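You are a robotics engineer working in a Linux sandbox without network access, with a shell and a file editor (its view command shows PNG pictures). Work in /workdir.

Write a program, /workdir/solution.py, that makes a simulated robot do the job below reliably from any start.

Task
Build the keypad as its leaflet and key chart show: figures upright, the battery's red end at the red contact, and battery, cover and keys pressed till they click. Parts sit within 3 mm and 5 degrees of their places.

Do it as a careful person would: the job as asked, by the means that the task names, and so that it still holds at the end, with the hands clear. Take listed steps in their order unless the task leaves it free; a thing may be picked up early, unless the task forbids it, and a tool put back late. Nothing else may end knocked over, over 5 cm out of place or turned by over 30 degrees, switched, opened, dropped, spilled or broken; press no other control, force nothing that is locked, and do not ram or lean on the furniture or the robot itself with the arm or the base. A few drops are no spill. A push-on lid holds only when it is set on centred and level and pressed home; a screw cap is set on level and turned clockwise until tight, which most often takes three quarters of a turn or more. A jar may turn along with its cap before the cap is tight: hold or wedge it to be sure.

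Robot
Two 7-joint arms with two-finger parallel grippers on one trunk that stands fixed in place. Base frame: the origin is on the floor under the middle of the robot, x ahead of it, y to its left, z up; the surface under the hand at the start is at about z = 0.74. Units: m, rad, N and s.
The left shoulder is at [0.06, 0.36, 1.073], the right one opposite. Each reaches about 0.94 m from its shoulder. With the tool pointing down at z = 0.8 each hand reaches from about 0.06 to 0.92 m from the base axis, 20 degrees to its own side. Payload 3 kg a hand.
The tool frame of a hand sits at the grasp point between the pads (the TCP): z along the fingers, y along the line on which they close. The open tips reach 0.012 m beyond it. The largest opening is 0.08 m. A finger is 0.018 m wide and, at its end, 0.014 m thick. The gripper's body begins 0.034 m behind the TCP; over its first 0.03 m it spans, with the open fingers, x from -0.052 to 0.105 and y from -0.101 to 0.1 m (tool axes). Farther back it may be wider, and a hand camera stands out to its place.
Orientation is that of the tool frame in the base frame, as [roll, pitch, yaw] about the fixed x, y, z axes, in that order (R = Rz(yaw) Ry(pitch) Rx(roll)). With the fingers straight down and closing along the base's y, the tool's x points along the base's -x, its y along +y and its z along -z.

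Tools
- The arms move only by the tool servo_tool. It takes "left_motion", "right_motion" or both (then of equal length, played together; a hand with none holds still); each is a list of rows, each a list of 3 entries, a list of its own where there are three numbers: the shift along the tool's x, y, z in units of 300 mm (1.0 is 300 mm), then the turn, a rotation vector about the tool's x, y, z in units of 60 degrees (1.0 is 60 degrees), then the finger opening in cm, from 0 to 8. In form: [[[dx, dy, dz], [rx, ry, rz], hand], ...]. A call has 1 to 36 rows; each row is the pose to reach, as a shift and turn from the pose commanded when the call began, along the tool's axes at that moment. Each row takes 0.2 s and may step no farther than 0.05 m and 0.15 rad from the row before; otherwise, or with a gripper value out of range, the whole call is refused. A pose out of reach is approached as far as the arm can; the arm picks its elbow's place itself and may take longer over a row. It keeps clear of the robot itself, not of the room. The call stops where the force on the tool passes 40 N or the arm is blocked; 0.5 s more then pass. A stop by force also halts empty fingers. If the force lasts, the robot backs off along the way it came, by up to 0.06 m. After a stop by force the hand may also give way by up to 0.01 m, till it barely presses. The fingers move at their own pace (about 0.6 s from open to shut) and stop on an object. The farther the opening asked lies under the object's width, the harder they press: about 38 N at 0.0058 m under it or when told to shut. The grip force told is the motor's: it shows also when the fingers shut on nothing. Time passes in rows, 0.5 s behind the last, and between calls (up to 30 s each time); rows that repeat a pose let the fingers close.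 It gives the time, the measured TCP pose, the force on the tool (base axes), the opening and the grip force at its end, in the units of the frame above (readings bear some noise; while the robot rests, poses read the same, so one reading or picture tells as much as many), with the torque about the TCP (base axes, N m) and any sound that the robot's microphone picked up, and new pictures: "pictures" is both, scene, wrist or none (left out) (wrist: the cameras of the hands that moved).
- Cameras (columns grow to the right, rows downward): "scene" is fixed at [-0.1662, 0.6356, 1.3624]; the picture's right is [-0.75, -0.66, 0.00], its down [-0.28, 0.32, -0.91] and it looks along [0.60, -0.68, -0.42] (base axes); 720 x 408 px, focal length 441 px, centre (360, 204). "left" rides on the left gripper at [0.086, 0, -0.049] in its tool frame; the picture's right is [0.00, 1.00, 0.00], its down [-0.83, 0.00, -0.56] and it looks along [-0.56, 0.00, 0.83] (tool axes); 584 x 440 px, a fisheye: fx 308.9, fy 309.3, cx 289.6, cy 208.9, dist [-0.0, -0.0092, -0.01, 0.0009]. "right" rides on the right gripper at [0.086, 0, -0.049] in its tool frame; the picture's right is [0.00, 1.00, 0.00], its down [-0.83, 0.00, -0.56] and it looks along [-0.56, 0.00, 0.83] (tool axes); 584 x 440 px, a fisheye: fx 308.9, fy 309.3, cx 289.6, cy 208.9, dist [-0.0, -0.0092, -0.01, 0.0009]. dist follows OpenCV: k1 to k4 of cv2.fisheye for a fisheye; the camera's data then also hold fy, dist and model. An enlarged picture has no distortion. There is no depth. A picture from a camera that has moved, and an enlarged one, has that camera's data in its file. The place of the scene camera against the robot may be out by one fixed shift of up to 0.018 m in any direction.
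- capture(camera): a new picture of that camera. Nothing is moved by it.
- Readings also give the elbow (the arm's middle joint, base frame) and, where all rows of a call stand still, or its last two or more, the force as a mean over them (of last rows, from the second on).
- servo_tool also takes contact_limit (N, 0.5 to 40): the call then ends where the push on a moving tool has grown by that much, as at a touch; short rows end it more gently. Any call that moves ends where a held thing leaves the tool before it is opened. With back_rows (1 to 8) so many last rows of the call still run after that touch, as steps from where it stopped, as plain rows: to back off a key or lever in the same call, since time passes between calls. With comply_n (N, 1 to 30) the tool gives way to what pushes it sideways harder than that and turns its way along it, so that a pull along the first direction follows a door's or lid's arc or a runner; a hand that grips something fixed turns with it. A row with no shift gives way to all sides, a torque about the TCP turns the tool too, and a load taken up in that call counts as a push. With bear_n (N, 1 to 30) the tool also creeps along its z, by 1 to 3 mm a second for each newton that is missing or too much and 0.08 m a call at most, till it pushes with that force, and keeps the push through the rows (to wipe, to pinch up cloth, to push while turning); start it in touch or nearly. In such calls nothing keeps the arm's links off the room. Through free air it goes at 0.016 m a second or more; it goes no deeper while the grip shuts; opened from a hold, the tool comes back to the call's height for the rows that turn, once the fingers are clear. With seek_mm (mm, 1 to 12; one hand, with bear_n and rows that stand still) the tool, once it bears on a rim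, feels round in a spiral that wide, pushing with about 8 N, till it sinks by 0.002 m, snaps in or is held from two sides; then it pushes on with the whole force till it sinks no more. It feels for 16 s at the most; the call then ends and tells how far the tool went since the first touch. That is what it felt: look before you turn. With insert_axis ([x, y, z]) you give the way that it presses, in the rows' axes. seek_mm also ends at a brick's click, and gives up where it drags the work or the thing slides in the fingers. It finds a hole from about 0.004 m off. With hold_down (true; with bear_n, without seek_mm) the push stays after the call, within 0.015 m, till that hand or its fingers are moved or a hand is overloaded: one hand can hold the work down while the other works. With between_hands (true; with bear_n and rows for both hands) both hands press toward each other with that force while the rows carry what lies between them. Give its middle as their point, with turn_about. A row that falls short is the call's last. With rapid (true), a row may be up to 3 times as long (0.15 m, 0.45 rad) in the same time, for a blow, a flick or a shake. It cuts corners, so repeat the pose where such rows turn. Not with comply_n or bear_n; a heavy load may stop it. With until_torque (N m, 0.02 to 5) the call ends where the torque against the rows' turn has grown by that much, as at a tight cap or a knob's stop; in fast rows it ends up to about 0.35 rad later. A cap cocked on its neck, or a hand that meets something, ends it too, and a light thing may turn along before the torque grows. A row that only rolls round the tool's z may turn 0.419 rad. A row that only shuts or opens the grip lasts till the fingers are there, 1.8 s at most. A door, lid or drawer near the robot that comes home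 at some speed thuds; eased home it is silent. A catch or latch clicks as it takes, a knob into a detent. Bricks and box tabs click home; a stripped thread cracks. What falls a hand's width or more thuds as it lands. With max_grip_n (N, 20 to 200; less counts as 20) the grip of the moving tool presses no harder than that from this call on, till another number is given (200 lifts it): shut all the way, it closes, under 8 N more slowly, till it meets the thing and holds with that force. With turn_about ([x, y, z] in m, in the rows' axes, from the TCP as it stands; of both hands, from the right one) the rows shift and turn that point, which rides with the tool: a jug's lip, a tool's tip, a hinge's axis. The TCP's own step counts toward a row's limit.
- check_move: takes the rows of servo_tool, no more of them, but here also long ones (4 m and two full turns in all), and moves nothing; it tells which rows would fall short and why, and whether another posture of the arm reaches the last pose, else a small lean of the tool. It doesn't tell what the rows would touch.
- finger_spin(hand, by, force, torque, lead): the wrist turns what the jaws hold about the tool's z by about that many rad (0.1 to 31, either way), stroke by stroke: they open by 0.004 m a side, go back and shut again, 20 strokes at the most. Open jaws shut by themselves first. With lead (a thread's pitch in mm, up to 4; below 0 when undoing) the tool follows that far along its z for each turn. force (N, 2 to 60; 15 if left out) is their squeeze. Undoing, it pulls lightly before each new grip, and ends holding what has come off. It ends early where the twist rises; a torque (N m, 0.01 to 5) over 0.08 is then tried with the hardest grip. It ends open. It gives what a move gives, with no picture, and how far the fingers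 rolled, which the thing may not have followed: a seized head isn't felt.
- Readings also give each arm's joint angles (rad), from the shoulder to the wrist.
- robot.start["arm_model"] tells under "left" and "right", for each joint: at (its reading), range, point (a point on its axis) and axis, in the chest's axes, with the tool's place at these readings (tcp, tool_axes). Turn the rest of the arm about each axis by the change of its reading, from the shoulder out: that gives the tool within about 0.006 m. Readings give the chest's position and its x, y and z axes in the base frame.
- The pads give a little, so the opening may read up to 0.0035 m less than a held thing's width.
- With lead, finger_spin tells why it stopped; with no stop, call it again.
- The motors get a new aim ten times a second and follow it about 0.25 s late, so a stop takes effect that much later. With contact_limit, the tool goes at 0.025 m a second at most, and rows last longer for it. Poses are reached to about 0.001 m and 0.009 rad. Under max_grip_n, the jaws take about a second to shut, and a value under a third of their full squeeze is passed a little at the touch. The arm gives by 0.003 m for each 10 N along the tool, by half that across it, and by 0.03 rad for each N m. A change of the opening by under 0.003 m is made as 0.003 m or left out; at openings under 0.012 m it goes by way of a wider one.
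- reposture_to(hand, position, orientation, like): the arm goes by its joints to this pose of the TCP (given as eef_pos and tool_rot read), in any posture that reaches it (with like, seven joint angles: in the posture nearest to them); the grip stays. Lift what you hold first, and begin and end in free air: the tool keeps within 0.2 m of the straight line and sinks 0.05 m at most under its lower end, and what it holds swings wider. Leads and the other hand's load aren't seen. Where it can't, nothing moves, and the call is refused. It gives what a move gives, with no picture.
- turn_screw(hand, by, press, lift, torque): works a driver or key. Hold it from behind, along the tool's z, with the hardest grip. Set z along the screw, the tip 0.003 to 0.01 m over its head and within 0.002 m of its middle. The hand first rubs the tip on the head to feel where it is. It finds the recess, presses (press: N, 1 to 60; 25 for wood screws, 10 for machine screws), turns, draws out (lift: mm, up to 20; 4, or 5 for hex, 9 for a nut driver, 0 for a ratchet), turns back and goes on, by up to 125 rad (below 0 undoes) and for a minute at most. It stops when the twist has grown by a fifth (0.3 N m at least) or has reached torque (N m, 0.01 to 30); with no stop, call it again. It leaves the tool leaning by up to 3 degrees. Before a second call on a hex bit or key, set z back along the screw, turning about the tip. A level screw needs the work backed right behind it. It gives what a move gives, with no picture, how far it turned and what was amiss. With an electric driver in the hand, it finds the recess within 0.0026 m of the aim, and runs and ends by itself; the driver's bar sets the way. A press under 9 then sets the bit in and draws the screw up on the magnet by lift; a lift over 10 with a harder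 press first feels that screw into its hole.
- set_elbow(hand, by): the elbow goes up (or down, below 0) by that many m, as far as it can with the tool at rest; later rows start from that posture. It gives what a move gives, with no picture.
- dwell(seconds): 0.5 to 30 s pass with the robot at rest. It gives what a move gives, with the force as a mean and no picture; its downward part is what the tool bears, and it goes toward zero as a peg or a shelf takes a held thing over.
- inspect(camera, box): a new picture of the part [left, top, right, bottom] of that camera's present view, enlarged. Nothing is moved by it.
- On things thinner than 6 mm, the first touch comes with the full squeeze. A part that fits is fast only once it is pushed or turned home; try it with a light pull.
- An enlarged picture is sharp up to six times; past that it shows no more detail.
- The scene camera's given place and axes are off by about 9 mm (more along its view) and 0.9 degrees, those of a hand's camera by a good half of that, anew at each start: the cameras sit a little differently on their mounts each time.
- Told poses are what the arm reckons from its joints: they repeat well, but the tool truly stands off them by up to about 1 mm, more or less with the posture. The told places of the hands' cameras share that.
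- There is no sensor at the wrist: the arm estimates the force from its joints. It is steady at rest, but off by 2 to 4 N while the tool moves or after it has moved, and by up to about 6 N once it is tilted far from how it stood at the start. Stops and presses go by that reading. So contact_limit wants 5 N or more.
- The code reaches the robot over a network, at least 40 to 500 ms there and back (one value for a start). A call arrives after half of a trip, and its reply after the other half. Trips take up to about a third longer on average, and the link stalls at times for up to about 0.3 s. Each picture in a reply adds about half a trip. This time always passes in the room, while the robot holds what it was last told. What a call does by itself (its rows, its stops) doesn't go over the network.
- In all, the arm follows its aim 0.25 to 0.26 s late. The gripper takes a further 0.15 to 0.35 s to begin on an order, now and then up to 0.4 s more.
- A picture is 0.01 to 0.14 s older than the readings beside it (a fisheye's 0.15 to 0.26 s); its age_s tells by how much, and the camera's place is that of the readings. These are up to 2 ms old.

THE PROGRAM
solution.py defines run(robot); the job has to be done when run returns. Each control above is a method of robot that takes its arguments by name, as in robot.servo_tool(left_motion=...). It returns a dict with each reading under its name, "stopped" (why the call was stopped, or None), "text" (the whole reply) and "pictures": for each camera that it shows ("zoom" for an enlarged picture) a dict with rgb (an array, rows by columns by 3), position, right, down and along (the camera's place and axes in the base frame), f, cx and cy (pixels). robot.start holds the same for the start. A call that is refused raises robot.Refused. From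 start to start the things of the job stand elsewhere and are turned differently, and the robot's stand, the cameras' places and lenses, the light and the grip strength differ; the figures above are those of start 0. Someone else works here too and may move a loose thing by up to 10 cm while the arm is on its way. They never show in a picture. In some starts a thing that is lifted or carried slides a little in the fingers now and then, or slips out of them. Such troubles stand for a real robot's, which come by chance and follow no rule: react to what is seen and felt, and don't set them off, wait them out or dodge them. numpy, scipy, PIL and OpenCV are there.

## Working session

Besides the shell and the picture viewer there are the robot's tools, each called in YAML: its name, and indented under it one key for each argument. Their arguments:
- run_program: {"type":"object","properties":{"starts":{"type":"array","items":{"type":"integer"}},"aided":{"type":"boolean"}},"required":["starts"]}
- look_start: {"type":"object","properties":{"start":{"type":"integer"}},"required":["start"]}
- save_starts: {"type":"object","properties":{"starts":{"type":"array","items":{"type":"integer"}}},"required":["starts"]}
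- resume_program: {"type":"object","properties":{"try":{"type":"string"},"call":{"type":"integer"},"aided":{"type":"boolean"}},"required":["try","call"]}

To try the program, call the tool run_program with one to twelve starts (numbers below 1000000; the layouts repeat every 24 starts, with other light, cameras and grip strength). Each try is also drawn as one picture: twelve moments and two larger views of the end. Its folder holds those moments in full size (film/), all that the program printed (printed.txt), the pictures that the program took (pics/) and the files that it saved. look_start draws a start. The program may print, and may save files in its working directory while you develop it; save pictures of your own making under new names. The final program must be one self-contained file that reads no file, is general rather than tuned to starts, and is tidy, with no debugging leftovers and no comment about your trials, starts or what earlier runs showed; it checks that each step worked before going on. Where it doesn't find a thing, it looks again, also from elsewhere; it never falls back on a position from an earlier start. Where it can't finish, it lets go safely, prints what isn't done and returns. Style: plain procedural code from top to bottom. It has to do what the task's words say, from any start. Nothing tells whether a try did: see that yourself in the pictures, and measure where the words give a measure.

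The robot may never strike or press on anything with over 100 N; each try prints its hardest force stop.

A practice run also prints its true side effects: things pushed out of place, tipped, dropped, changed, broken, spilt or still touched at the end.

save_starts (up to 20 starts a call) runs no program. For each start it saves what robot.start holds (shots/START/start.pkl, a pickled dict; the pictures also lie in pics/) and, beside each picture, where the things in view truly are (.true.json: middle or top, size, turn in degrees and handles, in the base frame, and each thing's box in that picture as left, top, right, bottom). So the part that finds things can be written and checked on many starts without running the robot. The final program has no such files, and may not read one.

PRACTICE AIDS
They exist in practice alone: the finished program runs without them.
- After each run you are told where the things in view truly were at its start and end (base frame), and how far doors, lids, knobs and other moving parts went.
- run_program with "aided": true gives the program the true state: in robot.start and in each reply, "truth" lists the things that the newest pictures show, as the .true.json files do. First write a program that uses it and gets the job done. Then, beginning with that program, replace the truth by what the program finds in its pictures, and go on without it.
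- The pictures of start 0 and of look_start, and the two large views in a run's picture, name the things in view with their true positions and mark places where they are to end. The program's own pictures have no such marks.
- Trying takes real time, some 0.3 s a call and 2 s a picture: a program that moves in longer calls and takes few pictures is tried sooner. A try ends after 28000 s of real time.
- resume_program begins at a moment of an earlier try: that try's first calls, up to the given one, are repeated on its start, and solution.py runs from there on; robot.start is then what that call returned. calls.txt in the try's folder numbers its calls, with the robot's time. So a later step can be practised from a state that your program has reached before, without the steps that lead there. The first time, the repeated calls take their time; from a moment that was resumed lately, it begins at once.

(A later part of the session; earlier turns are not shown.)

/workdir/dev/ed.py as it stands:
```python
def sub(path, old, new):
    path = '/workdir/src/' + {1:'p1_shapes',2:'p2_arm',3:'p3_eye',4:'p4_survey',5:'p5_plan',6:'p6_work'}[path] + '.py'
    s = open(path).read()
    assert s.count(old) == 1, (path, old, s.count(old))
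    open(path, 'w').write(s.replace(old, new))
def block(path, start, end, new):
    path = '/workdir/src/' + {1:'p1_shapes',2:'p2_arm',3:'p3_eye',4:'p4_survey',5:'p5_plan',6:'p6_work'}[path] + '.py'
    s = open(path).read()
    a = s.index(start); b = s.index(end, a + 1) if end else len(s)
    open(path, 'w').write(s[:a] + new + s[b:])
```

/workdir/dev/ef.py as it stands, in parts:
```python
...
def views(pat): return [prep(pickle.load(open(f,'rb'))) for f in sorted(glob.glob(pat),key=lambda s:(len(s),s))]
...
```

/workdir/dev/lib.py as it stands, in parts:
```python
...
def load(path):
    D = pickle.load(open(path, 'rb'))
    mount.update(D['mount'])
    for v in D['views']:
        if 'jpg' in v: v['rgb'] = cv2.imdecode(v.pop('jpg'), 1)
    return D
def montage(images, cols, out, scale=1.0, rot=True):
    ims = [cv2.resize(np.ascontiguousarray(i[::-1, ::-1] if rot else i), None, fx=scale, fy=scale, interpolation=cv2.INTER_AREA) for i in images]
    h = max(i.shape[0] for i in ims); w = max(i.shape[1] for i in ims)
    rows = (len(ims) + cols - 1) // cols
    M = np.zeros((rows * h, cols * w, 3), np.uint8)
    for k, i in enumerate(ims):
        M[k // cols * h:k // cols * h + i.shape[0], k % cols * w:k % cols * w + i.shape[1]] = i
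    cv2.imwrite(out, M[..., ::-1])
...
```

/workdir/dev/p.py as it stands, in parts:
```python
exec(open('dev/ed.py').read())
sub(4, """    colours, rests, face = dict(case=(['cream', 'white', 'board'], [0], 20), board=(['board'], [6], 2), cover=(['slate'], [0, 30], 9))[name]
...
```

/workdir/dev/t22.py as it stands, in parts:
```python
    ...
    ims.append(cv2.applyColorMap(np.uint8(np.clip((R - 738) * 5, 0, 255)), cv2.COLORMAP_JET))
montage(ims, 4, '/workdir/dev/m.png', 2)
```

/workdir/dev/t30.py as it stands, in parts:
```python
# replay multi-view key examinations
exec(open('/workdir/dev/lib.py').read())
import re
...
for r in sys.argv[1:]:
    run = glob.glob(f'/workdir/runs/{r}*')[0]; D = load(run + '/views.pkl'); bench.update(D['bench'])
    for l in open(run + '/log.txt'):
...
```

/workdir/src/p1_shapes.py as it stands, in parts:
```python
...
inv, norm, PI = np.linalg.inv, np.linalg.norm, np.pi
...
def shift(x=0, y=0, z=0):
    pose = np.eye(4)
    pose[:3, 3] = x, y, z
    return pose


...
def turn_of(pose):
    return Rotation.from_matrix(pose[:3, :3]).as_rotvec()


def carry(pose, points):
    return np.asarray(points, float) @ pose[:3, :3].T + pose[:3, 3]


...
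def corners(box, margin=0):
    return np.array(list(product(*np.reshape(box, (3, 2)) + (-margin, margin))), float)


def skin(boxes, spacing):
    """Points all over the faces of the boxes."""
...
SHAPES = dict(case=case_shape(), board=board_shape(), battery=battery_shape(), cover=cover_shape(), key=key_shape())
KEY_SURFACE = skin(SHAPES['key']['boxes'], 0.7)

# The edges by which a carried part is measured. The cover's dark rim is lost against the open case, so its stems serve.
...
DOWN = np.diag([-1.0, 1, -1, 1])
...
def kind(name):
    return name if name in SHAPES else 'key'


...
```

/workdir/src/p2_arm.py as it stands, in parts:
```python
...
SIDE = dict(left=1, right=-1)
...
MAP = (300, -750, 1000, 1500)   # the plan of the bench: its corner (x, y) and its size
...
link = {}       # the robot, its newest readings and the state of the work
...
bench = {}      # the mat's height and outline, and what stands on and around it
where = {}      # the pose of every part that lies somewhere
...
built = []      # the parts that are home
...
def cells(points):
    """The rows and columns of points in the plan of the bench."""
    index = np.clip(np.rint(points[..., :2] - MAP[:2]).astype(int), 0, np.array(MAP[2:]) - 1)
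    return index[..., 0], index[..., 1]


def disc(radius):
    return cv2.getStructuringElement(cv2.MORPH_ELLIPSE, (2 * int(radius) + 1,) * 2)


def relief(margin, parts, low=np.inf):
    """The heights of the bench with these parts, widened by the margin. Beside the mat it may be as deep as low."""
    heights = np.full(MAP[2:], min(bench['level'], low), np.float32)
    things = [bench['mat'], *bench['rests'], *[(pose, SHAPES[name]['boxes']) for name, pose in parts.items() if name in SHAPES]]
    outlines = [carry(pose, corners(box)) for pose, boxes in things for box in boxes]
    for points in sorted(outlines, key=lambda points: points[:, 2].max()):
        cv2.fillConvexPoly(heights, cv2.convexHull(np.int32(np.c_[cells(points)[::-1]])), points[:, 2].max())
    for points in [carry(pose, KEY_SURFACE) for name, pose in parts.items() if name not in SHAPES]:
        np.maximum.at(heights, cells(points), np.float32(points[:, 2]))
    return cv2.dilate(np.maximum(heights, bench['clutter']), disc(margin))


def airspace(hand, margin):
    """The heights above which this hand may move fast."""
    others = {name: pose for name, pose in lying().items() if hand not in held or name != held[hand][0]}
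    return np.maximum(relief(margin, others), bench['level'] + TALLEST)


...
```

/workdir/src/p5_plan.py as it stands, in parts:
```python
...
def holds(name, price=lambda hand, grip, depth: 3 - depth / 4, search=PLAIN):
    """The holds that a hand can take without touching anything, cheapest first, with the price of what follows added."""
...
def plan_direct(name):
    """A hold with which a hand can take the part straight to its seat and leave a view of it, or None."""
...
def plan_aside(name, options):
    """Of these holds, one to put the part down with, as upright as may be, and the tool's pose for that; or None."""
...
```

```bash
cd /workdir; for s in 51 55 60; do echo == $s; grep -v "^ *$" runs/036_start$s/log.txt | cut -c1-220 | head -50; done
```

```text
== 51
[   0      0s] !! plan {'board': [77.0548781328733], 'battery': [5.907408980588788], 'cover': [5.556979364433287]} {}
[   2      6s] take_stock (board)
[  20     50s]  calibrate (left, board)
[  32     85s]  calibrate (right, cover)
[  46    120s]  = locate_big (cover) None <[ 814.6 -114.9  749. ] [-0. -0. -0.]>sc [0.83, 0.78, 0.82, 0.84, 0.82, 0.82, 0.71, 0.79, 0.83, 0.83, 0.87, 0.82, 0.81] v18err [-0.4  0.1  0. ] [-0.1 -0.1 -0. ] tilt 0
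[  48    123s]  = locate_big (case) None <[739.5  54.8 749.2] [-0.  0. -0.]>sc [0.89] v19err [-0.5 -0.2  0.2] [-0.   0.2 -0. ] tilt 0
[  51    132s]  = locate_big (board) None <[816.1 224.6 758.6] [-0. -0.  0.]>sc [0.8] v20err [ 0.1 -0.4 -0.4] [-0.1 -0.1  0. ] tilt 0
[  55    143s]  = examine_battery ([842. 366. 756.]) <[825.7 354.9 755.7] [ -1.  -1. 125.]> sc [0.74] v22 err [-0.3 -0.1 -0.3] [ 0.7 -1.   0.4] tilt 0
[  57    148s]  = examine_key ([584.   58.  756.4]) (3, <[583.9  58.7 756.7] [   0.    0. -166.]>) sc [0.94, 0.94] v23 err [-0.1 -0.3  0.7] [ 0.2 -0.3  0. ] tilt 0
[  59    151s]  = examine_key ([670.  -68.  756.4]) (6, <[671.  -67.2 756.6] [  0.   0. -45.]>) sc [1.0, 1.0] v24 err [-0.  -0.2  0.6] [ 0.4 -0.1  0.3] tilt 0
[  61    154s]  = examine_key ([616.  -96.  756.4]) (0, <[615.7 -97.2 756.4] [  0.  -0. -73.]>) sc [0.99, 0.99] v25 err [-0.3 -0.2  0.4] [ 0.1 -0.4 -0.1] tilt 0
[  63    157s]  = examine_key ([ 582.  -214.   756.4]) (4, <[ 582.4 -214.1  756.7] [ -0.  -0. 111.]>) sc [0.99, 0.99] v26 err [-0.6 -0.1  0.7] [-0.  -0.4 -0.1] tilt 0
[  65    161s]  = examine_key ([588.  122.  756.4]) (2, <[587.8 121.5 756.7] [  0.  -0. 139.]>) sc [0.99, 0.99] v27 err [-0.2 -0.5  0.7] [ 0.4 -0.1 -0. ] tilt 0
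[  67    165s]  = examine_key ([826.  -36.  756.4]) (8, <[825.4 -35.2 756.4] [   1.   -0. -147.]>) sc [0.95, 0.95] v28 err [-0.6 -0.2  0.4] [ 0.1 -0.4  0.1] tilt 0
[  70    170s]  = examine_key ([582.  164.  756.4]) (7, <[582.7 164.7 756.6] [-0. -0. 82.]>) sc [0.99, 0.99] v29 err [-0.3 -0.3  0.6] [-0.2 -0.3 -0.3] tilt 0
[  73    178s]  = examine_key ([ 752.  -220.   756.4]) (9, <[ 752.7 -221.2  756.4] [ -0.   0. 158.]>) sc [0.99, 0.99] v30 err [-0.3 -0.2  0.4] [-0.2 -0.3  0.4] tilt 0
[  76    186s]  = examine_key ([682.  288.  756.4]) (1, <[681.8 288.7 756.5] [ -1.   0. 169.]>) sc [0.99, 0.99] v31 err [-0.2 -0.3  0.5] [-0.2 -0.4  0.3] tilt 0
[  78    188s]  = examine_key ([730.  330.  756.4]) (5, <[729.8 330.8 756.6] [  0.  -0. -92.]>) sc [1.0, 1.0] v32 err [-0.2 -0.2  0.6] [-0.2 -0.3 -0. ] tilt 0
[  80    192s]  = examine_key ([866.  100.  756.4]) (=, <[865.9 100.9 756.2] [  1.  -0. -75.]>) sc [0.77, 0.77] v33 err [-0.1 -0.1  0.2] [ 0.4 -0.5  0.1] tilt 0
[  82    195s]  = examine_key ([820.  300.  756.4]) (C, <[819.6 301.8 756.7] [ -0.  -0. -15.]>) sc [0.99, 0.99] v34 err [-0.4 -0.2  0.7] [-0.3 -0.2 -0.1] tilt 0
[  82    195s] pick (board, {hand: left, grip: <[55.5  0.  24.5] [ -0. 163.  -0.]>, width: 53.80, opening: 63.80, cost: 0.30})
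[  84    200s]  = look_again (left, board) None <[815.8 224.9 758.7] [-0. -0. -0.]>sc [0.76] v35err [-0.2 -0.1 -0.3] [-0.1 -0.1 -0. ] tilt 0
[  93    213s] place (left, 53.80)
[  96    219s]  !! board DROPPED at [770. 121. 814.] case [740.  55.] sc [] v35
Looking again: board DROPPED at [770. 121. 814.] case [740.  55.].
[  98    224s] take_stock (board)
[ 119    274s]  = locate_big (cover) None <[ 814.9 -115.   749.1] [-0. -0. -0.]>sc [0.84] v44err [-0.1  0.   0.1] [-0.1 -0.2 -0. ] tilt 0
[ 121    277s]  = locate_big (case) None <[739.5  54.9 749.4] [ 0.  0. -0.]>sc [0.77, 0.77] v45err [-0.5 -0.1  0.4] [ 0.1  0.2 -0.1] tilt 0
[ 126    292s]  = locate_big (board) None <[770.5 125.  773. ] [-34.   0.  -1.]>sc [0.18, 0.23, 0.59] v47err [-0.5 -7.  24. ] [-33.9   0.7   0.1] tilt 34
[ 126    292s] set_aside (board)
[ 126    292s]  !! no way to grip board sc [] v47
Looking again: no way to grip board.
[ 128    311s] take_stock (board)
[ 152    368s]  = locate_big (cover) None <[ 814.9 -115.2  748.8] [-0. -0. -0.]>sc [0.81] v56err [-0.1 -0.2 -0.2] [-0.2 -0.3 -0.1] tilt 0
[ 154    372s]  = locate_big (case) None <[739.5  54.9 749.6] [-0.  0. -0.]>sc [0.75, 0.75] v57err [-0.5 -0.1  0.6] [-0.1  0.1 -0. ] tilt 0
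[ 158    380s]   !! the board is not to be seen sc [0.19, 0.23, 0.2] v59
Looking again: the board is not to be seen.
[ 159    389s] take_stock (board)
[ 181    443s]  = locate_big (cover) None <[ 814.7 -115.1  749.2] [-0. -0. -0.]>sc [0.82] v68err [-0.3 -0.1  0.2] [-0.2 -0.2 -0.1] tilt 0
[ 183    447s]  = locate_big (case) None <[739.3  55.  749.5] [-0.  0. -0.]>sc [0.74, 0.74] v69err [-0.7 -0.   0.5] [-0.1  0.3 -0. ] tilt 0
[ 188    462s]  = locate_big (board) None <[770.6 125.2 773.1] [-34.   0.  -1.]>sc [0.19, 0.24, 0.63] v71err [-0.4 -6.8 24.1] [-33.7   0.6   0.1] tilt 34
[ 188    462s] set_aside (board)
[ 188    462s]  !! no way to grip board sc [] v71
Looking again: no way to grip board.
[ 189    480s] take_stock (board)
[ 209    527s]  = locate_big (cover) None <[ 814.8 -115.3  748.7] [-0. -0. -0.]>sc [0.81] v80err [-0.2 -0.3 -0.3] [-0.2 -0.2 -0. ] tilt 0
[ 211    531s]  = locate_big (case) None <[739.4  54.7 749.4] [-0.  0. -0.]>sc [0.74, 0.74] v81err [-0.6 -0.3  0.4] [-0.3  0.1 -0. ] tilt 0
[ 216    546s]  = locate_big (board) None <[770.5 125.5 773.1] [-34.   0.  -1.]>sc [0.17, 0.22, 0.61] v83err [-0.5 -6.5 24.1] [-33.7   0.5   0.1] tilt 34
[ 216    546s] set_aside (board)
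[ 216    546s]  !! no way to grip board sc [] v83
== 55
[   0      0s] !! plan {'board': [8.28518376552904], 'battery': [11.617649838905578], 'cover': [69.93037176776696]} {}
[   2      5s] take_stock (board)
[  20     46s]  calibrate (left, board)
[  32     80s]  calibrate (right, cover)
[  47    117s]  = locate_big (cover) None <[ 845.6 -146.5  749.3] [ 0.  0. 76.]>sc [0.83, 0.77, 0.81, 0.86, 0.81, 0.82, 0.71, 0.75, 0.76, 0.76, 0.85, 0.79, 0.76] v18err [-0.4 -0.5  0.3] [ 0.   0.3 -0.3] tilt 0
[  49    120s]  = locate_big (case) None <[740.2  54.2 749.4] [ 0.  0. -0.]>sc [0.88] v19err [ 0.2 -0.8  0.4] [ 0.   0.1 -0. ] tilt 0
[  52    129s]  = locate_big (board) None <[816.2 224.1 758.8] [-0. -0.  0.]>sc [0.81] v20err [ 0.2 -0.9 -0.2] [-0.1 -0.1  0. ] tilt 0
[  56    137s]  = examine_battery ([886.  292.  756.3]) <[899.  298.3 755.9] [ -0.   0. -67.]> sc [0.59] v22 err [ 0.  -0.7 -0.1] [-0.1  0.2 -0.3] tilt 0
[  58    142s]  = examine_key ([600.   30.  756.7]) (4, <[601.7  30.2 756.9] [-0. -0. 38.]>) sc [0.99, 0.99] v23 err [-0.3 -0.8  0.9] [ 0.1 -0.3  0.4] tilt 0
[  60    144s]  = examine_key ([674.  132.  756.7]) (=, <[675.1 132.  756.3] [   0.   -0. -166.]>) sc [0.99, 0.99] v24 err [ 0.1 -1.   0.3] [-0.3 -0.2 -0.1] tilt 0
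[  62    147s]  = examine_key ([568.  220.  756.7]) (7, <[569.  219.4 756.6] [   0.    0. -178.]>) sc [0.94, 0.95] v25 err [ 0.  -0.6  0.6] [ 0.3 -0.2  0.2] tilt 0
[  64    150s]  = examine_key ([682.  -36.  756.7]) (3, <[682.7 -35.  756.3] [ -0.  -0. 127.]>) sc [0.99, 0.99] v26 err [-0.3 -1.   0.3] [-0.  -0.4 -0.4] tilt 0
[  66    154s]  = examine_key ([ 598.  -214.   756.7]) (0, <[ 598.6 -214.6  755.8] [  0.  -0. 143.]>) sc [0.99, 0.99] v27 err [-0.4 -0.6 -0.2] [ 0.4 -0.1  0.4] tilt 0
[  68    156s]  = examine_key ([ 612.  -162.   756.7]) (6, <[ 611.7 -161.6  756.9] [ 0. -0. 40.]>) sc [0.99, 0.99] v28 err [-0.3 -0.6  0.9] [ 0.3 -0.2 -0.1] tilt 0
[  71    165s]  = examine_key ([ 744.  -152.   756.7]) (9, <[ 744.8 -151.9  756.2] [ 0. -0. 13.]>) sc [0.99, 0.99] v29 err [-0.2 -0.9  0.2] [ 0.3 -0.4 -0.4] tilt 0
[  74    173s]  = examine_key ([626.  250.  756.7]) (5, <[628.1 250.5 756.5] [  0.  -0. -42.]>) sc [0.95, 0.95] v30 err [ 0.1 -0.5  0.5] [-0.1 -0.3 -0.3] tilt 0
[  76    176s]  = examine_key ([658.  308.  756.7]) (2, <[659.9 309.3 756.4] [-0. -0. 69.]>) sc [0.99, 0.99] v31 err [-0.1 -0.7  0.4] [-0.3 -0.3 -0.4] tilt 0
[  78    179s]  = examine_key ([570.  104.  756.7]) (C, <[569.9 105.4 756.6] [ 0. -0.  9.]>) sc [0.99, 0.99] v32 err [-0.1 -0.6  0.6] [ 0.1 -0.1  0.4] tilt 0
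[  80    182s]  = examine_key ([916.  146.  756.7]) (1, <[918.6 148.  756.7] [  0.  -1. -50.]>) sc [0.96, 0.96] v33 err [-0.4 -1.   0.7] [ 0.  -0.7 -0.2] tilt 0
[  83    191s]  = examine_key ([ 632.  -252.   756.7]) (8, <[ 631.6 -258.5  756.2] [ -1.   0. 172.]>) sc [0.98, 0.98] v34 err [-0.4 -0.5  0.2] [-0.2 -0.4 -0. ] tilt 0
[  83    191s] pick (board, {hand: left, grip: <[55.6  0.  24.5] [ -0. 163.  -0.]>, width: 53.80, opening: 63.80, cost: 0.50})
[  86    200s]  = look_again (left, board) None <[816.  224.3 759.1] [-0.  0. -0.]>sc [0.74] v35err [-0.  -0.7  0.1] [-0.   0.1 -0. ] tilt 0
[  95    212s] place (left, 53.80)
[  98    219s]  !! board DROPPED at [744.  59. 814.] case [740.  54.] sc [] v35
Looking again: board DROPPED at [744.  59. 814.] case [740.  54.].
[ 100    224s] take_stock (board)
[ 119    268s]  = locate_big (cover) None <[ 845.8 -146.8  749.4] [ 0.  0. 76.]>sc [0.8] v44err [-0.2 -0.8  0.4] [-0.   0.4 -0.3] tilt 0
[ 121    271s]  = locate_big (case) None <[740.   54.4 749.4] [-0.  0.  0.]>sc [0.75, 0.75] v45err [-0.  -0.6  0.4] [-0.1  0.2  0. ] tilt 0
[ 123    273s]  = locate_big (board) None <[744.7  57.8 767.8] [-6.  4. -0.]>sc [0.34, 0.62] v46err [-0.3 -1.2  8.8] [-6.   3.6 -0. ] tilt 7
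[ 123    273s] set_aside (board)
[ 123    273s]  pick (=, {hand: left, grip: <[0.  0.  7.8] [ 127. -127.    0.]>, width: 18.00, opening: 28.00, cost: 0.38})
[ 126    289s]   = look_again (left, =) None <[674.9 132.9 756.8] [   0.   -0. -166.]>sc [0.98] v47err [-0.1 -0.1  0.8] [-0.2 -0.1  0.1] tilt 0
[ 134    300s]  put_down (left, <[636.  162.  765.2] [   0. -180.    0.]>, 28.00)
[ 140    312s]   = examine_key ([636.5 162.2 756.3]) (=, <[636.4 161.9 756.4] [ -0.  -0. -90.]>) sc [0.99, 0.99] v48 err [-0.6 -0.1  0.4] [-0.1 -0.   0. ] tilt 0
[ 140    312s] set_aside (board)
[ 140    312s]  pick (3, {hand: left, grip: <[-0.  -0.   7.8] [180.   0.   0.]>, width: 20.00, opening: 27.00, cost: 0.89})
[ 142    317s]   = look_again (left, 3) None <[682.7 -34.4 757. ] [ -1.   0. 127.]>sc [0.99] v49err [-0.3 -0.4  1. ] [-0.5 -0.4 -0.4] tilt 0
[ 149    328s]  put_down (left, <[620.  -46.  765.2] [ -0. 180.   0.]>, 27.00)
[ 155    339s]   = examine_key ([620.4 -45.9 756.3]) (3, <[620.5 -46.5 756.5] [   0.   -0. -180.]>) sc [1.0, 1.0] v50 err [-0.5 -0.5  0.5] [-0.  -0.2  0.1] tilt 0
[ 155    339s] set_aside (board)
[ 155    339s]  !! no way to grip board sc [] v50
Looking again: no way to grip board.
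[ 156    344s] take_stock (board)
[ 178    397s]  = locate_big (cover) None <[ 845.7 -146.5  749.4] [ 0.  0. 76.]>sc [0.78] v59err [-0.3 -0.5  0.4] [ 0.1  0.4 -0.3] tilt 0
[ 180    401s]  = locate_big (case) None <[740.1  54.3 749.4] [-0.  0.  0.]>sc [0.74, 0.73] v60err [ 0.1 -0.7  0.4] [-0.   0.1  0. ] tilt 0
[ 184    408s]  = locate_big (board) None <[744.   57.6 768.2] [-7.  4. -0.]>sc [0.34, 0.35, 0.5] v62err [-1.  -1.4  9.2] [-6.7  3.8 -0. ] tilt 7
[ 186    419s]  = examine_key ([ 632.  -252.   756.4]) (8, <[ 631.8 -259.1  756.7] [ -0.  -1. 172.]>) sc [0.99, 0.99] v63 err [-0.2 -1.1  0.7] [ 0.3 -0.2  0. ] tilt 0
[ 186    419s] set_aside (board)
[ 186    419s]  !! no way to grip board sc [] v63
Looking again: no way to grip board.
== 60
[   0      0s] !! plan {'board': [60.986405268697936], 'battery': [55.494871502258974], 'cover': [45.10695049445224]} {}
[   2      6s] take_stock (board)
[  20     50s]  calibrate (left, board)
[  33     87s]  calibrate (right, cover)
[  46    121s]  = locate_big (cover) None <[ 815.5 -164.8  749.2] [-0. -0. -0.]>sc [0.82, 0.82, 0.69, 0.78, 0.74, 0.75, 0.75, 0.78, 0.78, 0.84, 0.87, 0.79, 0.84] v18err [0.5 0.2 0.2] [-0.  -0.4 -0. ] tilt 0
[  48    125s]  = locate_big (case) None <[740.5   5.2 749.2] [ 0. -0. -0.]>sc [0.54, 0.9] v19err [0.5 0.2 0.2] [ 0.1 -0.1 -0. ] tilt 0
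[  51    134s]  = locate_big (board) None <[816.4 174.9 759. ] [-0. -0.  0.]>sc [0.74] v20err [ 0.4 -0.1 -0. ] [-0.1 -0.2  0.1] tilt 0
[  55    144s]  = examine_battery ([700.  248.  756.2]) <[712.3 258.7 756.1] [ -0.   0. -52.]> sc [0.66] v22 err [ 0.3 -0.3  0.1] [-0.3  0.4  0.2] tilt 0
[  57    148s]  = examine_key ([608.  138.  756.6]) (2, <[608.  138.8 756.6] [  1.  -0. -71.]>) sc [0.92, 0.92] v23 err [ 0.  -0.2  0.6] [ 0.3 -0.5 -0.6] tilt 0
[  59    151s]  = examine_key ([604.   32.  756.6]) (9, <[604.9  33.6 756.8] [   0.    0. -115.]>) sc [0.99, 0.99] v24 err [-0.1 -0.4  0.8] [ 0.5 -0.1  0.2] tilt 0
[  62    160s]  = examine_key ([754.  -76.  756.6]) (8, <[753.2 -76.1 756.3] [  0.  -0. -52.]>) sc [0.99, 0.99] v25 err [ 0.2 -0.1  0.3] [ 0.2 -0.1 -0.1] tilt 0
[  64    163s]  = examine_key ([608.  -92.  756.6]) (1, <[607.2 -91.1 756.6] [  1.  -0. -78.]>) sc [0.99, 1.0] v26 err [ 0.2 -0.1  0.6] [ 0.3 -0.5  0.1] tilt 0
[  66    166s]  = examine_key ([ 636.  -136.   756.6]) (0, <[ 635.  -134.9  756.6] [ 0. -0.  2.]>) sc [1.0, 1.0] v27 err [-0.   0.1  0.6] [ 0.1 -0.3  0. ] tilt 0
[  68    169s]  = examine_key ([ 570.  -142.   756.6]) (6, <[ 570.2 -141.8  756.3] [  0.  -0. -69.]>) sc [1.0, 1.0] v28 err [0.2 0.2 0.3] [ 0.3 -0.4 -0.2] tilt 0
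[  70    173s]  = examine_key ([ 800.  -260.   756.6]) (4, <[ 800.3 -260.   756.4] [ 0. -0. 42.]>) sc [0.96, 0.96] v29 err [0.3 0.  0.4] [ 0.2 -0.3 -0.2] tilt 0
[  72    176s]  = examine_key ([890.  -62.  756.6]) (3, <[890.2 -61.9 756.4] [  0.  -1. -39.]>) sc [0.96, 0.96] v30 err [0.2 0.1 0.4] [ 0.2 -0.6 -0.3] tilt 0
[  75    186s]  = examine_key ([824.  262.  756.6]) (7, <[822.8 263.7 756.7] [ 0. -0. 31.]>) sc [0.96, 0.96] v31 err [-0.2 -0.3  0.7] [ 0.3 -0.2 -0. ] tilt 0
[  77    189s]  = examine_key ([714.  140.  756.6]) (C, <[713.1 141.7 756.7] [   0.   -0. -118.]>) sc [0.99, 0.99] v32 err [ 0.1 -0.3  0.7] [-0.1 -0.2  0.1] tilt 0
[  79    193s]  = examine_key ([914.  166.  756.6]) (5, <[913.2 168.  756.7] [ -1.  -1. 180.]>) sc [0.9, 0.89] v33 err [ 0.2 -0.   0.7] [ 0.4 -0.5  0.6] tilt 0
[  81    197s]  = examine_key ([590.   88.  756.6]) (=, <[589.3  84.7 756.2] [-0. -1. 59.]>) sc [0.91, 0.92] v34 err [ 0.3 -0.3  0.2] [ 0.1 -0.6 -0.7] tilt 0
[  81    197s] pick (board, {hand: left, grip: <[55.6  0.  24.5] [  0. 163.  -0.]>, width: 53.80, opening: 63.80, cost: 0.41})
[  83    202s]  = look_again (left, board) None <[816.1 174.7 759.1] [-0. -0.  0.]>sc [0.59, 0.6] v35err [ 0.1 -0.3  0.1] [-0.1 -0.1  0.1] tilt 0
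[  90    214s] place (left, 53.80)
[  93    220s]  !! board DROPPED at [766.  59. 815.] case [740.   5.] sc [] v35
Looking again: board DROPPED at [766.  59. 815.] case [740.   5.].
[  95    226s] take_stock (board)
[ 114    272s]  = locate_big (cover) None <[ 815.3 -164.9  749.1] [-0. -0. -0.]>sc [0.83] v44err [0.3 0.1 0.1] [-0.  -0.4 -0.1] tilt 0
[ 116    276s]  = locate_big (case) None <[740.3   5.1 749.3] [ 0. -0.  0.]>sc [0.73, 0.73] v45err [0.3 0.1 0.3] [ 0.1 -0.1  0. ] tilt 0
[ 120    284s]   !! the board is not to be seen sc [0.25, 0.25, 0.17] v47
Looking again: the board is not to be seen.
[ 122    295s] take_stock (board)
[ 145    352s]  = locate_big (cover) None <[ 815.5 -165.3  749.1] [-0. -0. -0.]>sc [0.81] v56err [ 0.5 -0.3  0.1] [-0.1 -0.4 -0. ] tilt 0
[ 147    356s]  = locate_big (case) None <[740.    5.1 749.5] [ 0. -0.  0.]>sc [0.75, 0.75] v57err [-0.   0.1  0.5] [ 0.1 -0.1  0. ] tilt 0
[ 151    364s]   !! the board is not to be seen sc [0.21, 0.27, 0.23] v59
Looking again: the board is not to be seen.
[ 152    374s] take_stock (board)
[ 176    431s]  = locate_big (cover) None <[ 815.5 -164.9  749.1] [ 0. -0. -0.]>sc [0.81] v68err [0.5 0.1 0.1] [ 0.  -0.5 -0.1] tilt 0
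[ 178    434s]  = locate_big (case) None <[740.3   5.3 749.5] [ 0. -0.  0.]>sc [0.72, 0.72] v69err [0.3 0.3 0.5] [ 0.  -0.1  0.1] tilt 0
[ 182    443s]   !! the board is not to be seen sc [0.18, 0.25, 0.21] v71
Looking again: the board is not to be seen.
[ 183    452s] take_stock (board)
[ 204    502s]  = locate_big (cover) None <[ 815.5 -165.1  749. ] [-0. -0. -0.]>sc [0.82] v80err [ 0.5 -0.1 -0. ] [-0.1 -0.5 -0. ] tilt 0
[ 206    506s]  = locate_big (case) None <[740.    5.4 749.3] [ 0. -0.  0.]>sc [0.7, 0.7] v81err [-0.   0.4  0.3] [ 0.2 -0.   0.1] tilt 0
[ 210    514s]   !! the board is not to be seen sc [0.25, 0.24, 0.18] v83
Looking again: the board is not to be seen.
[ 211    524s] take_stock (board)
[ 234    581s]  = locate_big (cover) None <[ 815.6 -165.1  749. ] [-0. -0. -0.]>sc [0.84] v92err [ 0.6 -0.1 -0. ] [-0.2 -0.4 -0. ] tilt 0
[ 236    585s]  = locate_big (case) None <[740.2   5.1 749.4] [ 0. -0. -0.]>sc [0.71, 0.72] v93err [0.2 0.1 0.4] [ 0.  -0.  -0.1] tilt 0
[ 240    593s]   !! the board is not to be seen sc [0.26, 0.26, 0.2] v95
Looking again: the board is not to be seen.
```

```bash
cd /workdir; cat > dev/sv2.py <<'EOF'
# montage of views from several runs: sv2.py run:v run:v ...
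exec(open('/workdir/dev/lib.py').read())
ims = []; cache = {}
for a in sys.argv[1:]:
    r, n = a.split(':'); n = int(n)
    if r not in cache:
        cache.clear(); cache[r] = load(glob.glob(f'/workdir/runs/{r}*')[0] + '/views.pkl')
    v = cache[r]['views'][n]; img = np.ascontiguousarray(v['rgb'][::-1, ::-1]); cv2.putText(img, a, (5, 20), 0, 0.6, (255,255,0), 2); ims.append(img)
montage(ims, min(3, len(ims)), '/workdir/dev/m.png', 1, rot=False)
EOF
python3 dev/sv2.py 036_start51:46 036_start51:47 036_start55:46 036_start60:46 036_start60:47 036_start65:46 036_start66:46; for s in 65 66; do grep -A8 DROPPED runs/036_start$s/log.txt | cut -c1-200 | head -12; done; grep -c . runs/036_start*/log.txt
```

```text
[  98    232s]  !! board DROPPED at [783. 149. 814.] case [741.  54.] sc [] v35
Looking again: board DROPPED at [783. 149. 814.] case [741.  54.].
[ 100    237s] take_stock (board)
[ 122    288s]  = locate_big (cover) None <[ 814.9 -115.9  749.3] [-0. -0. -0.]>sc [0.8] v44err [-0.1 -0.9  0.3] [-0.3 -0.3 -0.1] tilt 0
[ 124    292s]  = locate_big (case) None <[740.4  54.1 749.8] [ 0. -0. -0.]>sc [0.9] v45err [ 0.4 -0.9  0.8] [ 0.2 -0.  -0.1] tilt 0
[ 130    308s]  = locate_big (board) None <[783.8 148.6 765.8] [-21.   2.   0.]>sc [0.18, 0.28, 0.57] v47err [-0.2 -3.4 16.8] [-20.6   1.6  -0.7] tilt 21
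[ 138    335s]  = examine_key ([770.  252.  756.1]) (None, None) sc [0.34, 0.34, 0.41, 0.28] v50 
[ 140    345s]  = examine_key ([770.  222.  756.1]) (None, None) sc [0.17, 0.2, 0.32] v51 
[ 146    363s]  = examine_key ([770.  206.  756.1]) (None, None) sc [0.35, 0.35, 0.55, 0.32] v54 
[ 153    390s]  = examine_key ([862.  254.  756.1]) (None, None) sc [0.21, 0.24, 0.48, 0.28] v57 
[  96    204s]  !! board DROPPED at [764. 104. 815.] case [740.  54.] sc [] v35
Looking again: board DROPPED at [764. 104. 815.] case [740.  54.].
[  98    210s] take_stock (board)
[ 118    254s]  = locate_big (cover) None <[ 848.  -158.   749.5] [-0.  0. 95.]>sc [0.78] v44err [ 0.  -1.   0.5] [-0.  -0.  -0.4] tilt 0
[ 120    257s]  = locate_big (case) None <[739.9  54.3 749.5] [0. 0. 0.]>sc [0.73, 0.75] v45err [-0.1 -0.7  0.5] [0.  0.1 0. ] tilt 0
[ 124    265s]  = locate_big (board) None <[766.  137.2 769.3] [-27.  -0.  -0.]>sc [0.22, 0.22, 0.51] v47err [ 0.  -5.8 20.3] [-27.4  -0.   -0. ] tilt 27
[ 134    298s]  = examine_key ([772.  252.  756.4]) (None, None) sc [0.39, 0.37, 0.49, 0.27] v50 
[ 141    318s]  = examine_key ([862.  252.  756.4]) (None, None) sc [0.34, 0.41, 0.49, 0.28] v53 
[ 148    343s]  = examine_key ([772.  196.  756.4]) (None, None) sc [0.24, 0.3, 0.5, 0.29] v56 
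[ 155    368s]  = examine_key ([862.  196.  756.4]) (None, None) sc [0.25, 0.25, 0.47, 0.25] v59 
runs/036_start49/log.txt:82
runs/036_start51/log.txt:91
runs/036_start55/log.txt:107
runs/036_start58/log.txt:135
runs/036_start60/log.txt:75
runs/036_start65/log.txt:392
runs/036_start66/log.txt:333
runs/036_start68/log.txt:117
```

View /workdir/dev/m.png

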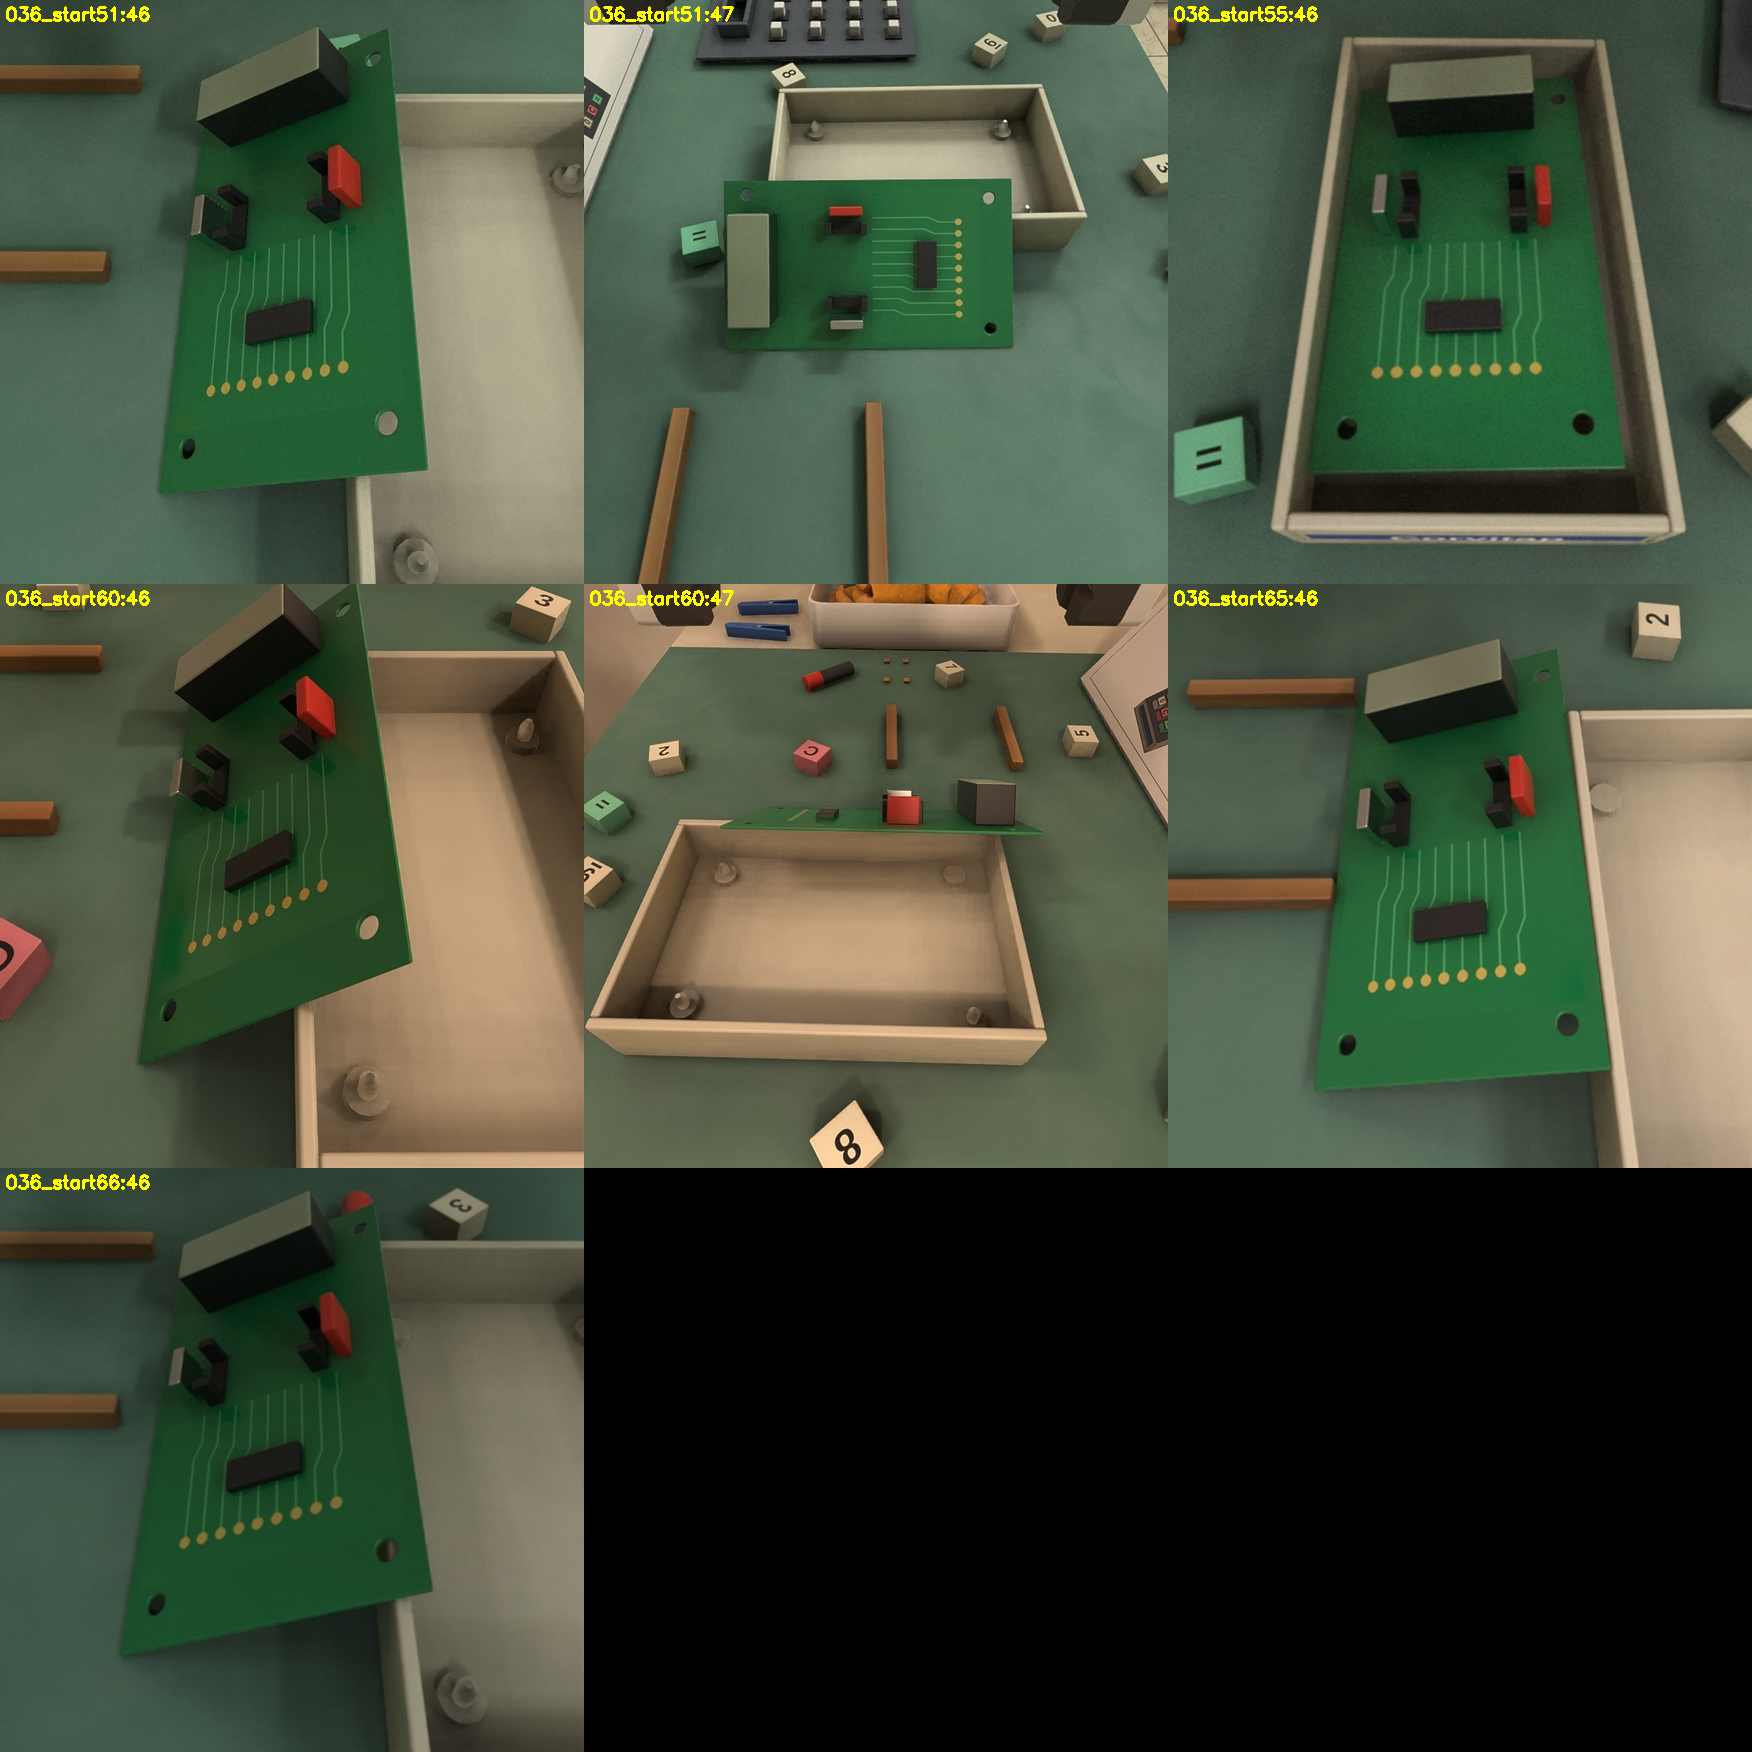

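```bash
cd /workdir; cat dev/t10.py; python3 -c "import numpy, scipy, cv2; print(numpy.__version__, scipy.__version__, cv2.__version__)"; cp -r src dev/src_before_tilt
cat > dev/t31.py <<'EOF'
# planning for tilted boards from saved states
exec(open('/workdir/dev/lib.py').read())
link['chest'] = np.array([0, 0, 1073.]); link['troubles'] = 0
tool = lambda hand: shift(430 + 100 * (hand == 'left'), 440 * SIDE[hand], 1060) @ DOWN
for r, n in (('036_start51', 48), ('036_start55', 47), ('036_start65', 48), ('036_start66', 48)):
    D = load(f'/workdir/runs/{r}/views.pkl'); bench.update(D['bench'])
    v = D['views'][n]; where.clear(); where.update(v['where']); built[:] = v['built']
    t = time.time(); hs = list(islice(holds('board'), 150)); d = plan_direct('board'); a = plan_aside('board', hs)
    print(r, where['board'][:3, 3].round(), np.degrees(turn_of(where['board'])).round(), len(hs), 'direct', d and (d['hand'], d['width'].round(), d['opening'].round(), round(d['cost'], 2), d['grip'][:3, 3].round(1), np.degrees(turn_of(d['grip'])).round()), 'aside', a is not None, round(time.time() - t, 1))
EOF
python3 dev/t31.py
```

```text
# offline planning over all layouts with a borrowed clutter map
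exec(open('/workdir/dev/lib.py').read())
np.set_printoptions(precision=2, suppress=True, linewidth=200)
D = load('/workdir/runs/016_start21/views.pkl'); W0 = truth_where(21); views = D['views'][:8]
link.update(chest=np.array([0, 0, 1073.1]), troubles=0)
TOOL = {h: shift(430, 440 * SIDE[h], 1060) @ DOWN for h in HANDS}
tool = lambda h: TOOL[h]; opening = lambda h: 80
bench.update(level=749, rests=[]); where.update(W0)
for hand in HANDS: learn_camera(hand, [v for v in views if v['hand'] == hand])
mount.update(D['mount']); map_bench(views); B0 = dict(bench)
def setup(s):
    W = truth_where(s); where.clear(); where.update(W); built[:] = ['case']
    d = (W['case'] - W0['case'])[:2, 3].round().astype(int)
    bench['clutter'] = ndimage.shift(B0['clutter'], d, order=0, mode='nearest'); bench['mat'] = (shift(*d) @ B0['mat'][0], B0['mat'][1])
    bench['rests'] = [(where['board'], np.array([(-75, 75, -44, 44, -1, 0)]))]
    for n in KEYS:
        if abs(where[n][2, 3] - 756) < 1: where[n][2, 3] = 756.4
def desc(hold, name):
    P = where[name] @ hold['approach']
    return f"{name}:{hold['hand'][0]}{hold['cost']:.1f}"
def aside(name, out):
    t0 = time.time()
    for search in (PLAIN, AWKWARD)[:1 + (name not in BIG)]:
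        options = list(islice(holds(name, search=search), 150))
        plan = plan_aside(name, options)
        if plan: break
    if not plan: out.append(f'{name}:STUCK({len(options)})'); return False
    P = where[name] @ plan[0]['approach']
    more = f" AWK lean {np.arccos(-P[2,2]):.2f} st {reaching(plan[0]['hand'], P)[1]:.0f} tw {yaw_of(plan[0]['hand'], P)[1]:.1f} depth {where[name][2,3]+7.4-carry(P, hand_skin(20))[:300,2].min():.1f} skew {norm(offset(plan[0]['approach'], plan[0]['grip'])[3:]):.2f}" if search is AWKWARD else ''
    out.append('>' + desc(plan[0], name) + f'({time.time() - t0:.0f}s{more})')
    where[name] = fallen(name, plan[1] @ inv(plan[0]['grip']))[0]
    return True
def play(s):
    out = []
    for name in PARTS:
        if name == 'cover':
            for key in KEYS:
                if not at_its_turn(key, lambda n: next(holds(n), None)): out.append('E'); aside(key, out)
        for k in range(4):
            hold = plan_direct(name)
            if hold:
                if hold['cost'] > 2.5: out.append(desc(hold, name))
                break
            if not aside(name, out): break
        where[name] = seat(name)
        if name != 'board':
            try: plan_press(name, PRESS_ON[kind(name)][0])
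            except Trouble: out.append('NOPRESS')
        built.append(name)
    print(s, ' '.join(out), flush=True)
if __name__ == '__main__':
    for s in map(int, sys.argv[1:]):
        setup(s); play(s)
2.3.5 1.16.1 4.12.0
036_start51 [771. 125. 773.] [-34.   0.  -1.] 0 direct None aside False 0.1
036_start55 [745.  58. 768.] [-6.  4. -0.] 0 direct None aside False 0.3
036_start65 [784. 149. 766.] [-21.   2.   0.] 0 direct None aside False 0.2
036_start66 [766. 137. 769.] [-27.  -0.  -0.] 0 direct None aside False 0.1
```

```bash
cd /workdir; python3 - <<'EOF'
exec(open('dev/ed.py').read())
block(2, "def relief(", "def airspace(", '''def relief(margin, parts, low=np.inf):
    """The heights of the bench with these parts, widened by the margin. Beside the mat it may be as deep as low."""
    heights = np.full(MAP[2:], min(bench['level'], low), np.float32)
    for pose, boxes in [bench['mat'], *bench['rests'], *[(pose, SHAPES[kind(name)]['boxes']) for name, pose in parts.items()]]:
        for box in boxes:
            window = tuple(slice(index.min(), index.max() + 1) for index in cells(carry(pose, corners(box))))
            (rows, columns), frame, lows, tops = np.ogrid[window], inv(shift(-MAP[0], -MAP[1]) @ pose), [], []
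            for (x, y, z, rest), (start, end) in zip(frame[:3], np.reshape(box, (3, 2))):
                passes = [(face - rest - x * rows - y * columns) / (z or 1e-9) for face in (start - 0.5, end + 0.5)]
                lows.append(np.minimum(*passes))
                tops.append(np.maximum(*passes))
            top = np.min(tops, axis=0)
            heights[window] = np.maximum(heights[window], (top - 0.5) * (top > np.max(lows, axis=0)))
    return cv2.dilate(np.maximum(heights, bench['clutter']), disc(margin))


''')
sub(1, "KEY_SURFACE = skin(SHAPES['key']['boxes'], 0.7)\n", "")
EOF
cat dev/ed.py; python3 dev/t31.py
cat > dev/t32.py <<'EOF'
exec(open('/workdir/dev/lib.py').read())
new = relief
old_src = open('/workdir/dev/src_before_tilt/p2_arm.py').read()
KEY_SURFACE = skin(SHAPES['key']['boxes'], 0.7)
exec(old_src[old_src.index('def relief('):old_src.index('def airspace(')]); old = relief
D = load('/workdir/runs/036_start49/views.pkl'); bench.update(D['bench']); W = D['views'][35]['where']
for f in (old, new):
    t = time.time(); [f(2, W, 0) for _ in range(10)]; print((time.time() - t) / 10)
a, b = old(0, W), new(0, W); d = b - a
print([(lo, hi, int(((d > lo) & (d <= hi)).sum())) for lo, hi in ((-99, -3), (-3, -1), (-1, -.3), (.3, 1), (1, 3), (3, 99))])
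im = np.dstack([np.clip(128 + 10 * d, 0, 255), np.clip((a - 745) * 5, 0, 255), np.clip(128 - 10 * d, 0, 255)]).astype(np.uint8)[230:650, 450:1150]
cv2.imwrite('/workdir/dev/m.png', cv2.resize(im, None, fx=2, fy=2, interpolation=0))
EOF
python3 dev/t32.py
```

```text
def sub(path, old, new):
    path = '/workdir/src/' + {1:'p1_shapes',2:'p2_arm',3:'p3_eye',4:'p4_survey',5:'p5_plan',6:'p6_work'}[path] + '.py'
    s = open(path).read()
    assert s.count(old) == 1, (path, old, s.count(old))
    open(path, 'w').write(s.replace(old, new))
def block(path, start, end, new):
    path = '/workdir/src/' + {1:'p1_shapes',2:'p2_arm',3:'p3_eye',4:'p4_survey',5:'p5_plan',6:'p6_work'}[path] + '.py'
    s = open(path).read()
    a = s.index(start); b = s.index(end, a + 1) if end else len(s)
    open(path, 'w').write(s[:a] + new + s[b:])
036_start51 [771. 125. 773.] [-34.   0.  -1.] 44 direct None aside True 0.7
036_start55 [745.  58. 768.] [-6.  4. -0.] 0 direct None aside False 0.3
036_start65 [784. 149. 766.] [-21.   2.   0.] 15 direct None aside True 0.4
036_start66 [766. 137. 769.] [-27.  -0.  -0.] 72 direct None aside True 0.7
0.007767581939697265
0.023737549781799316
[(-99, -3, 131), (-3, -1, 12), (-1, -0.3, 10410), (0.3, 1, 1), (1, 3, 0), (3, 99, 126)]
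```

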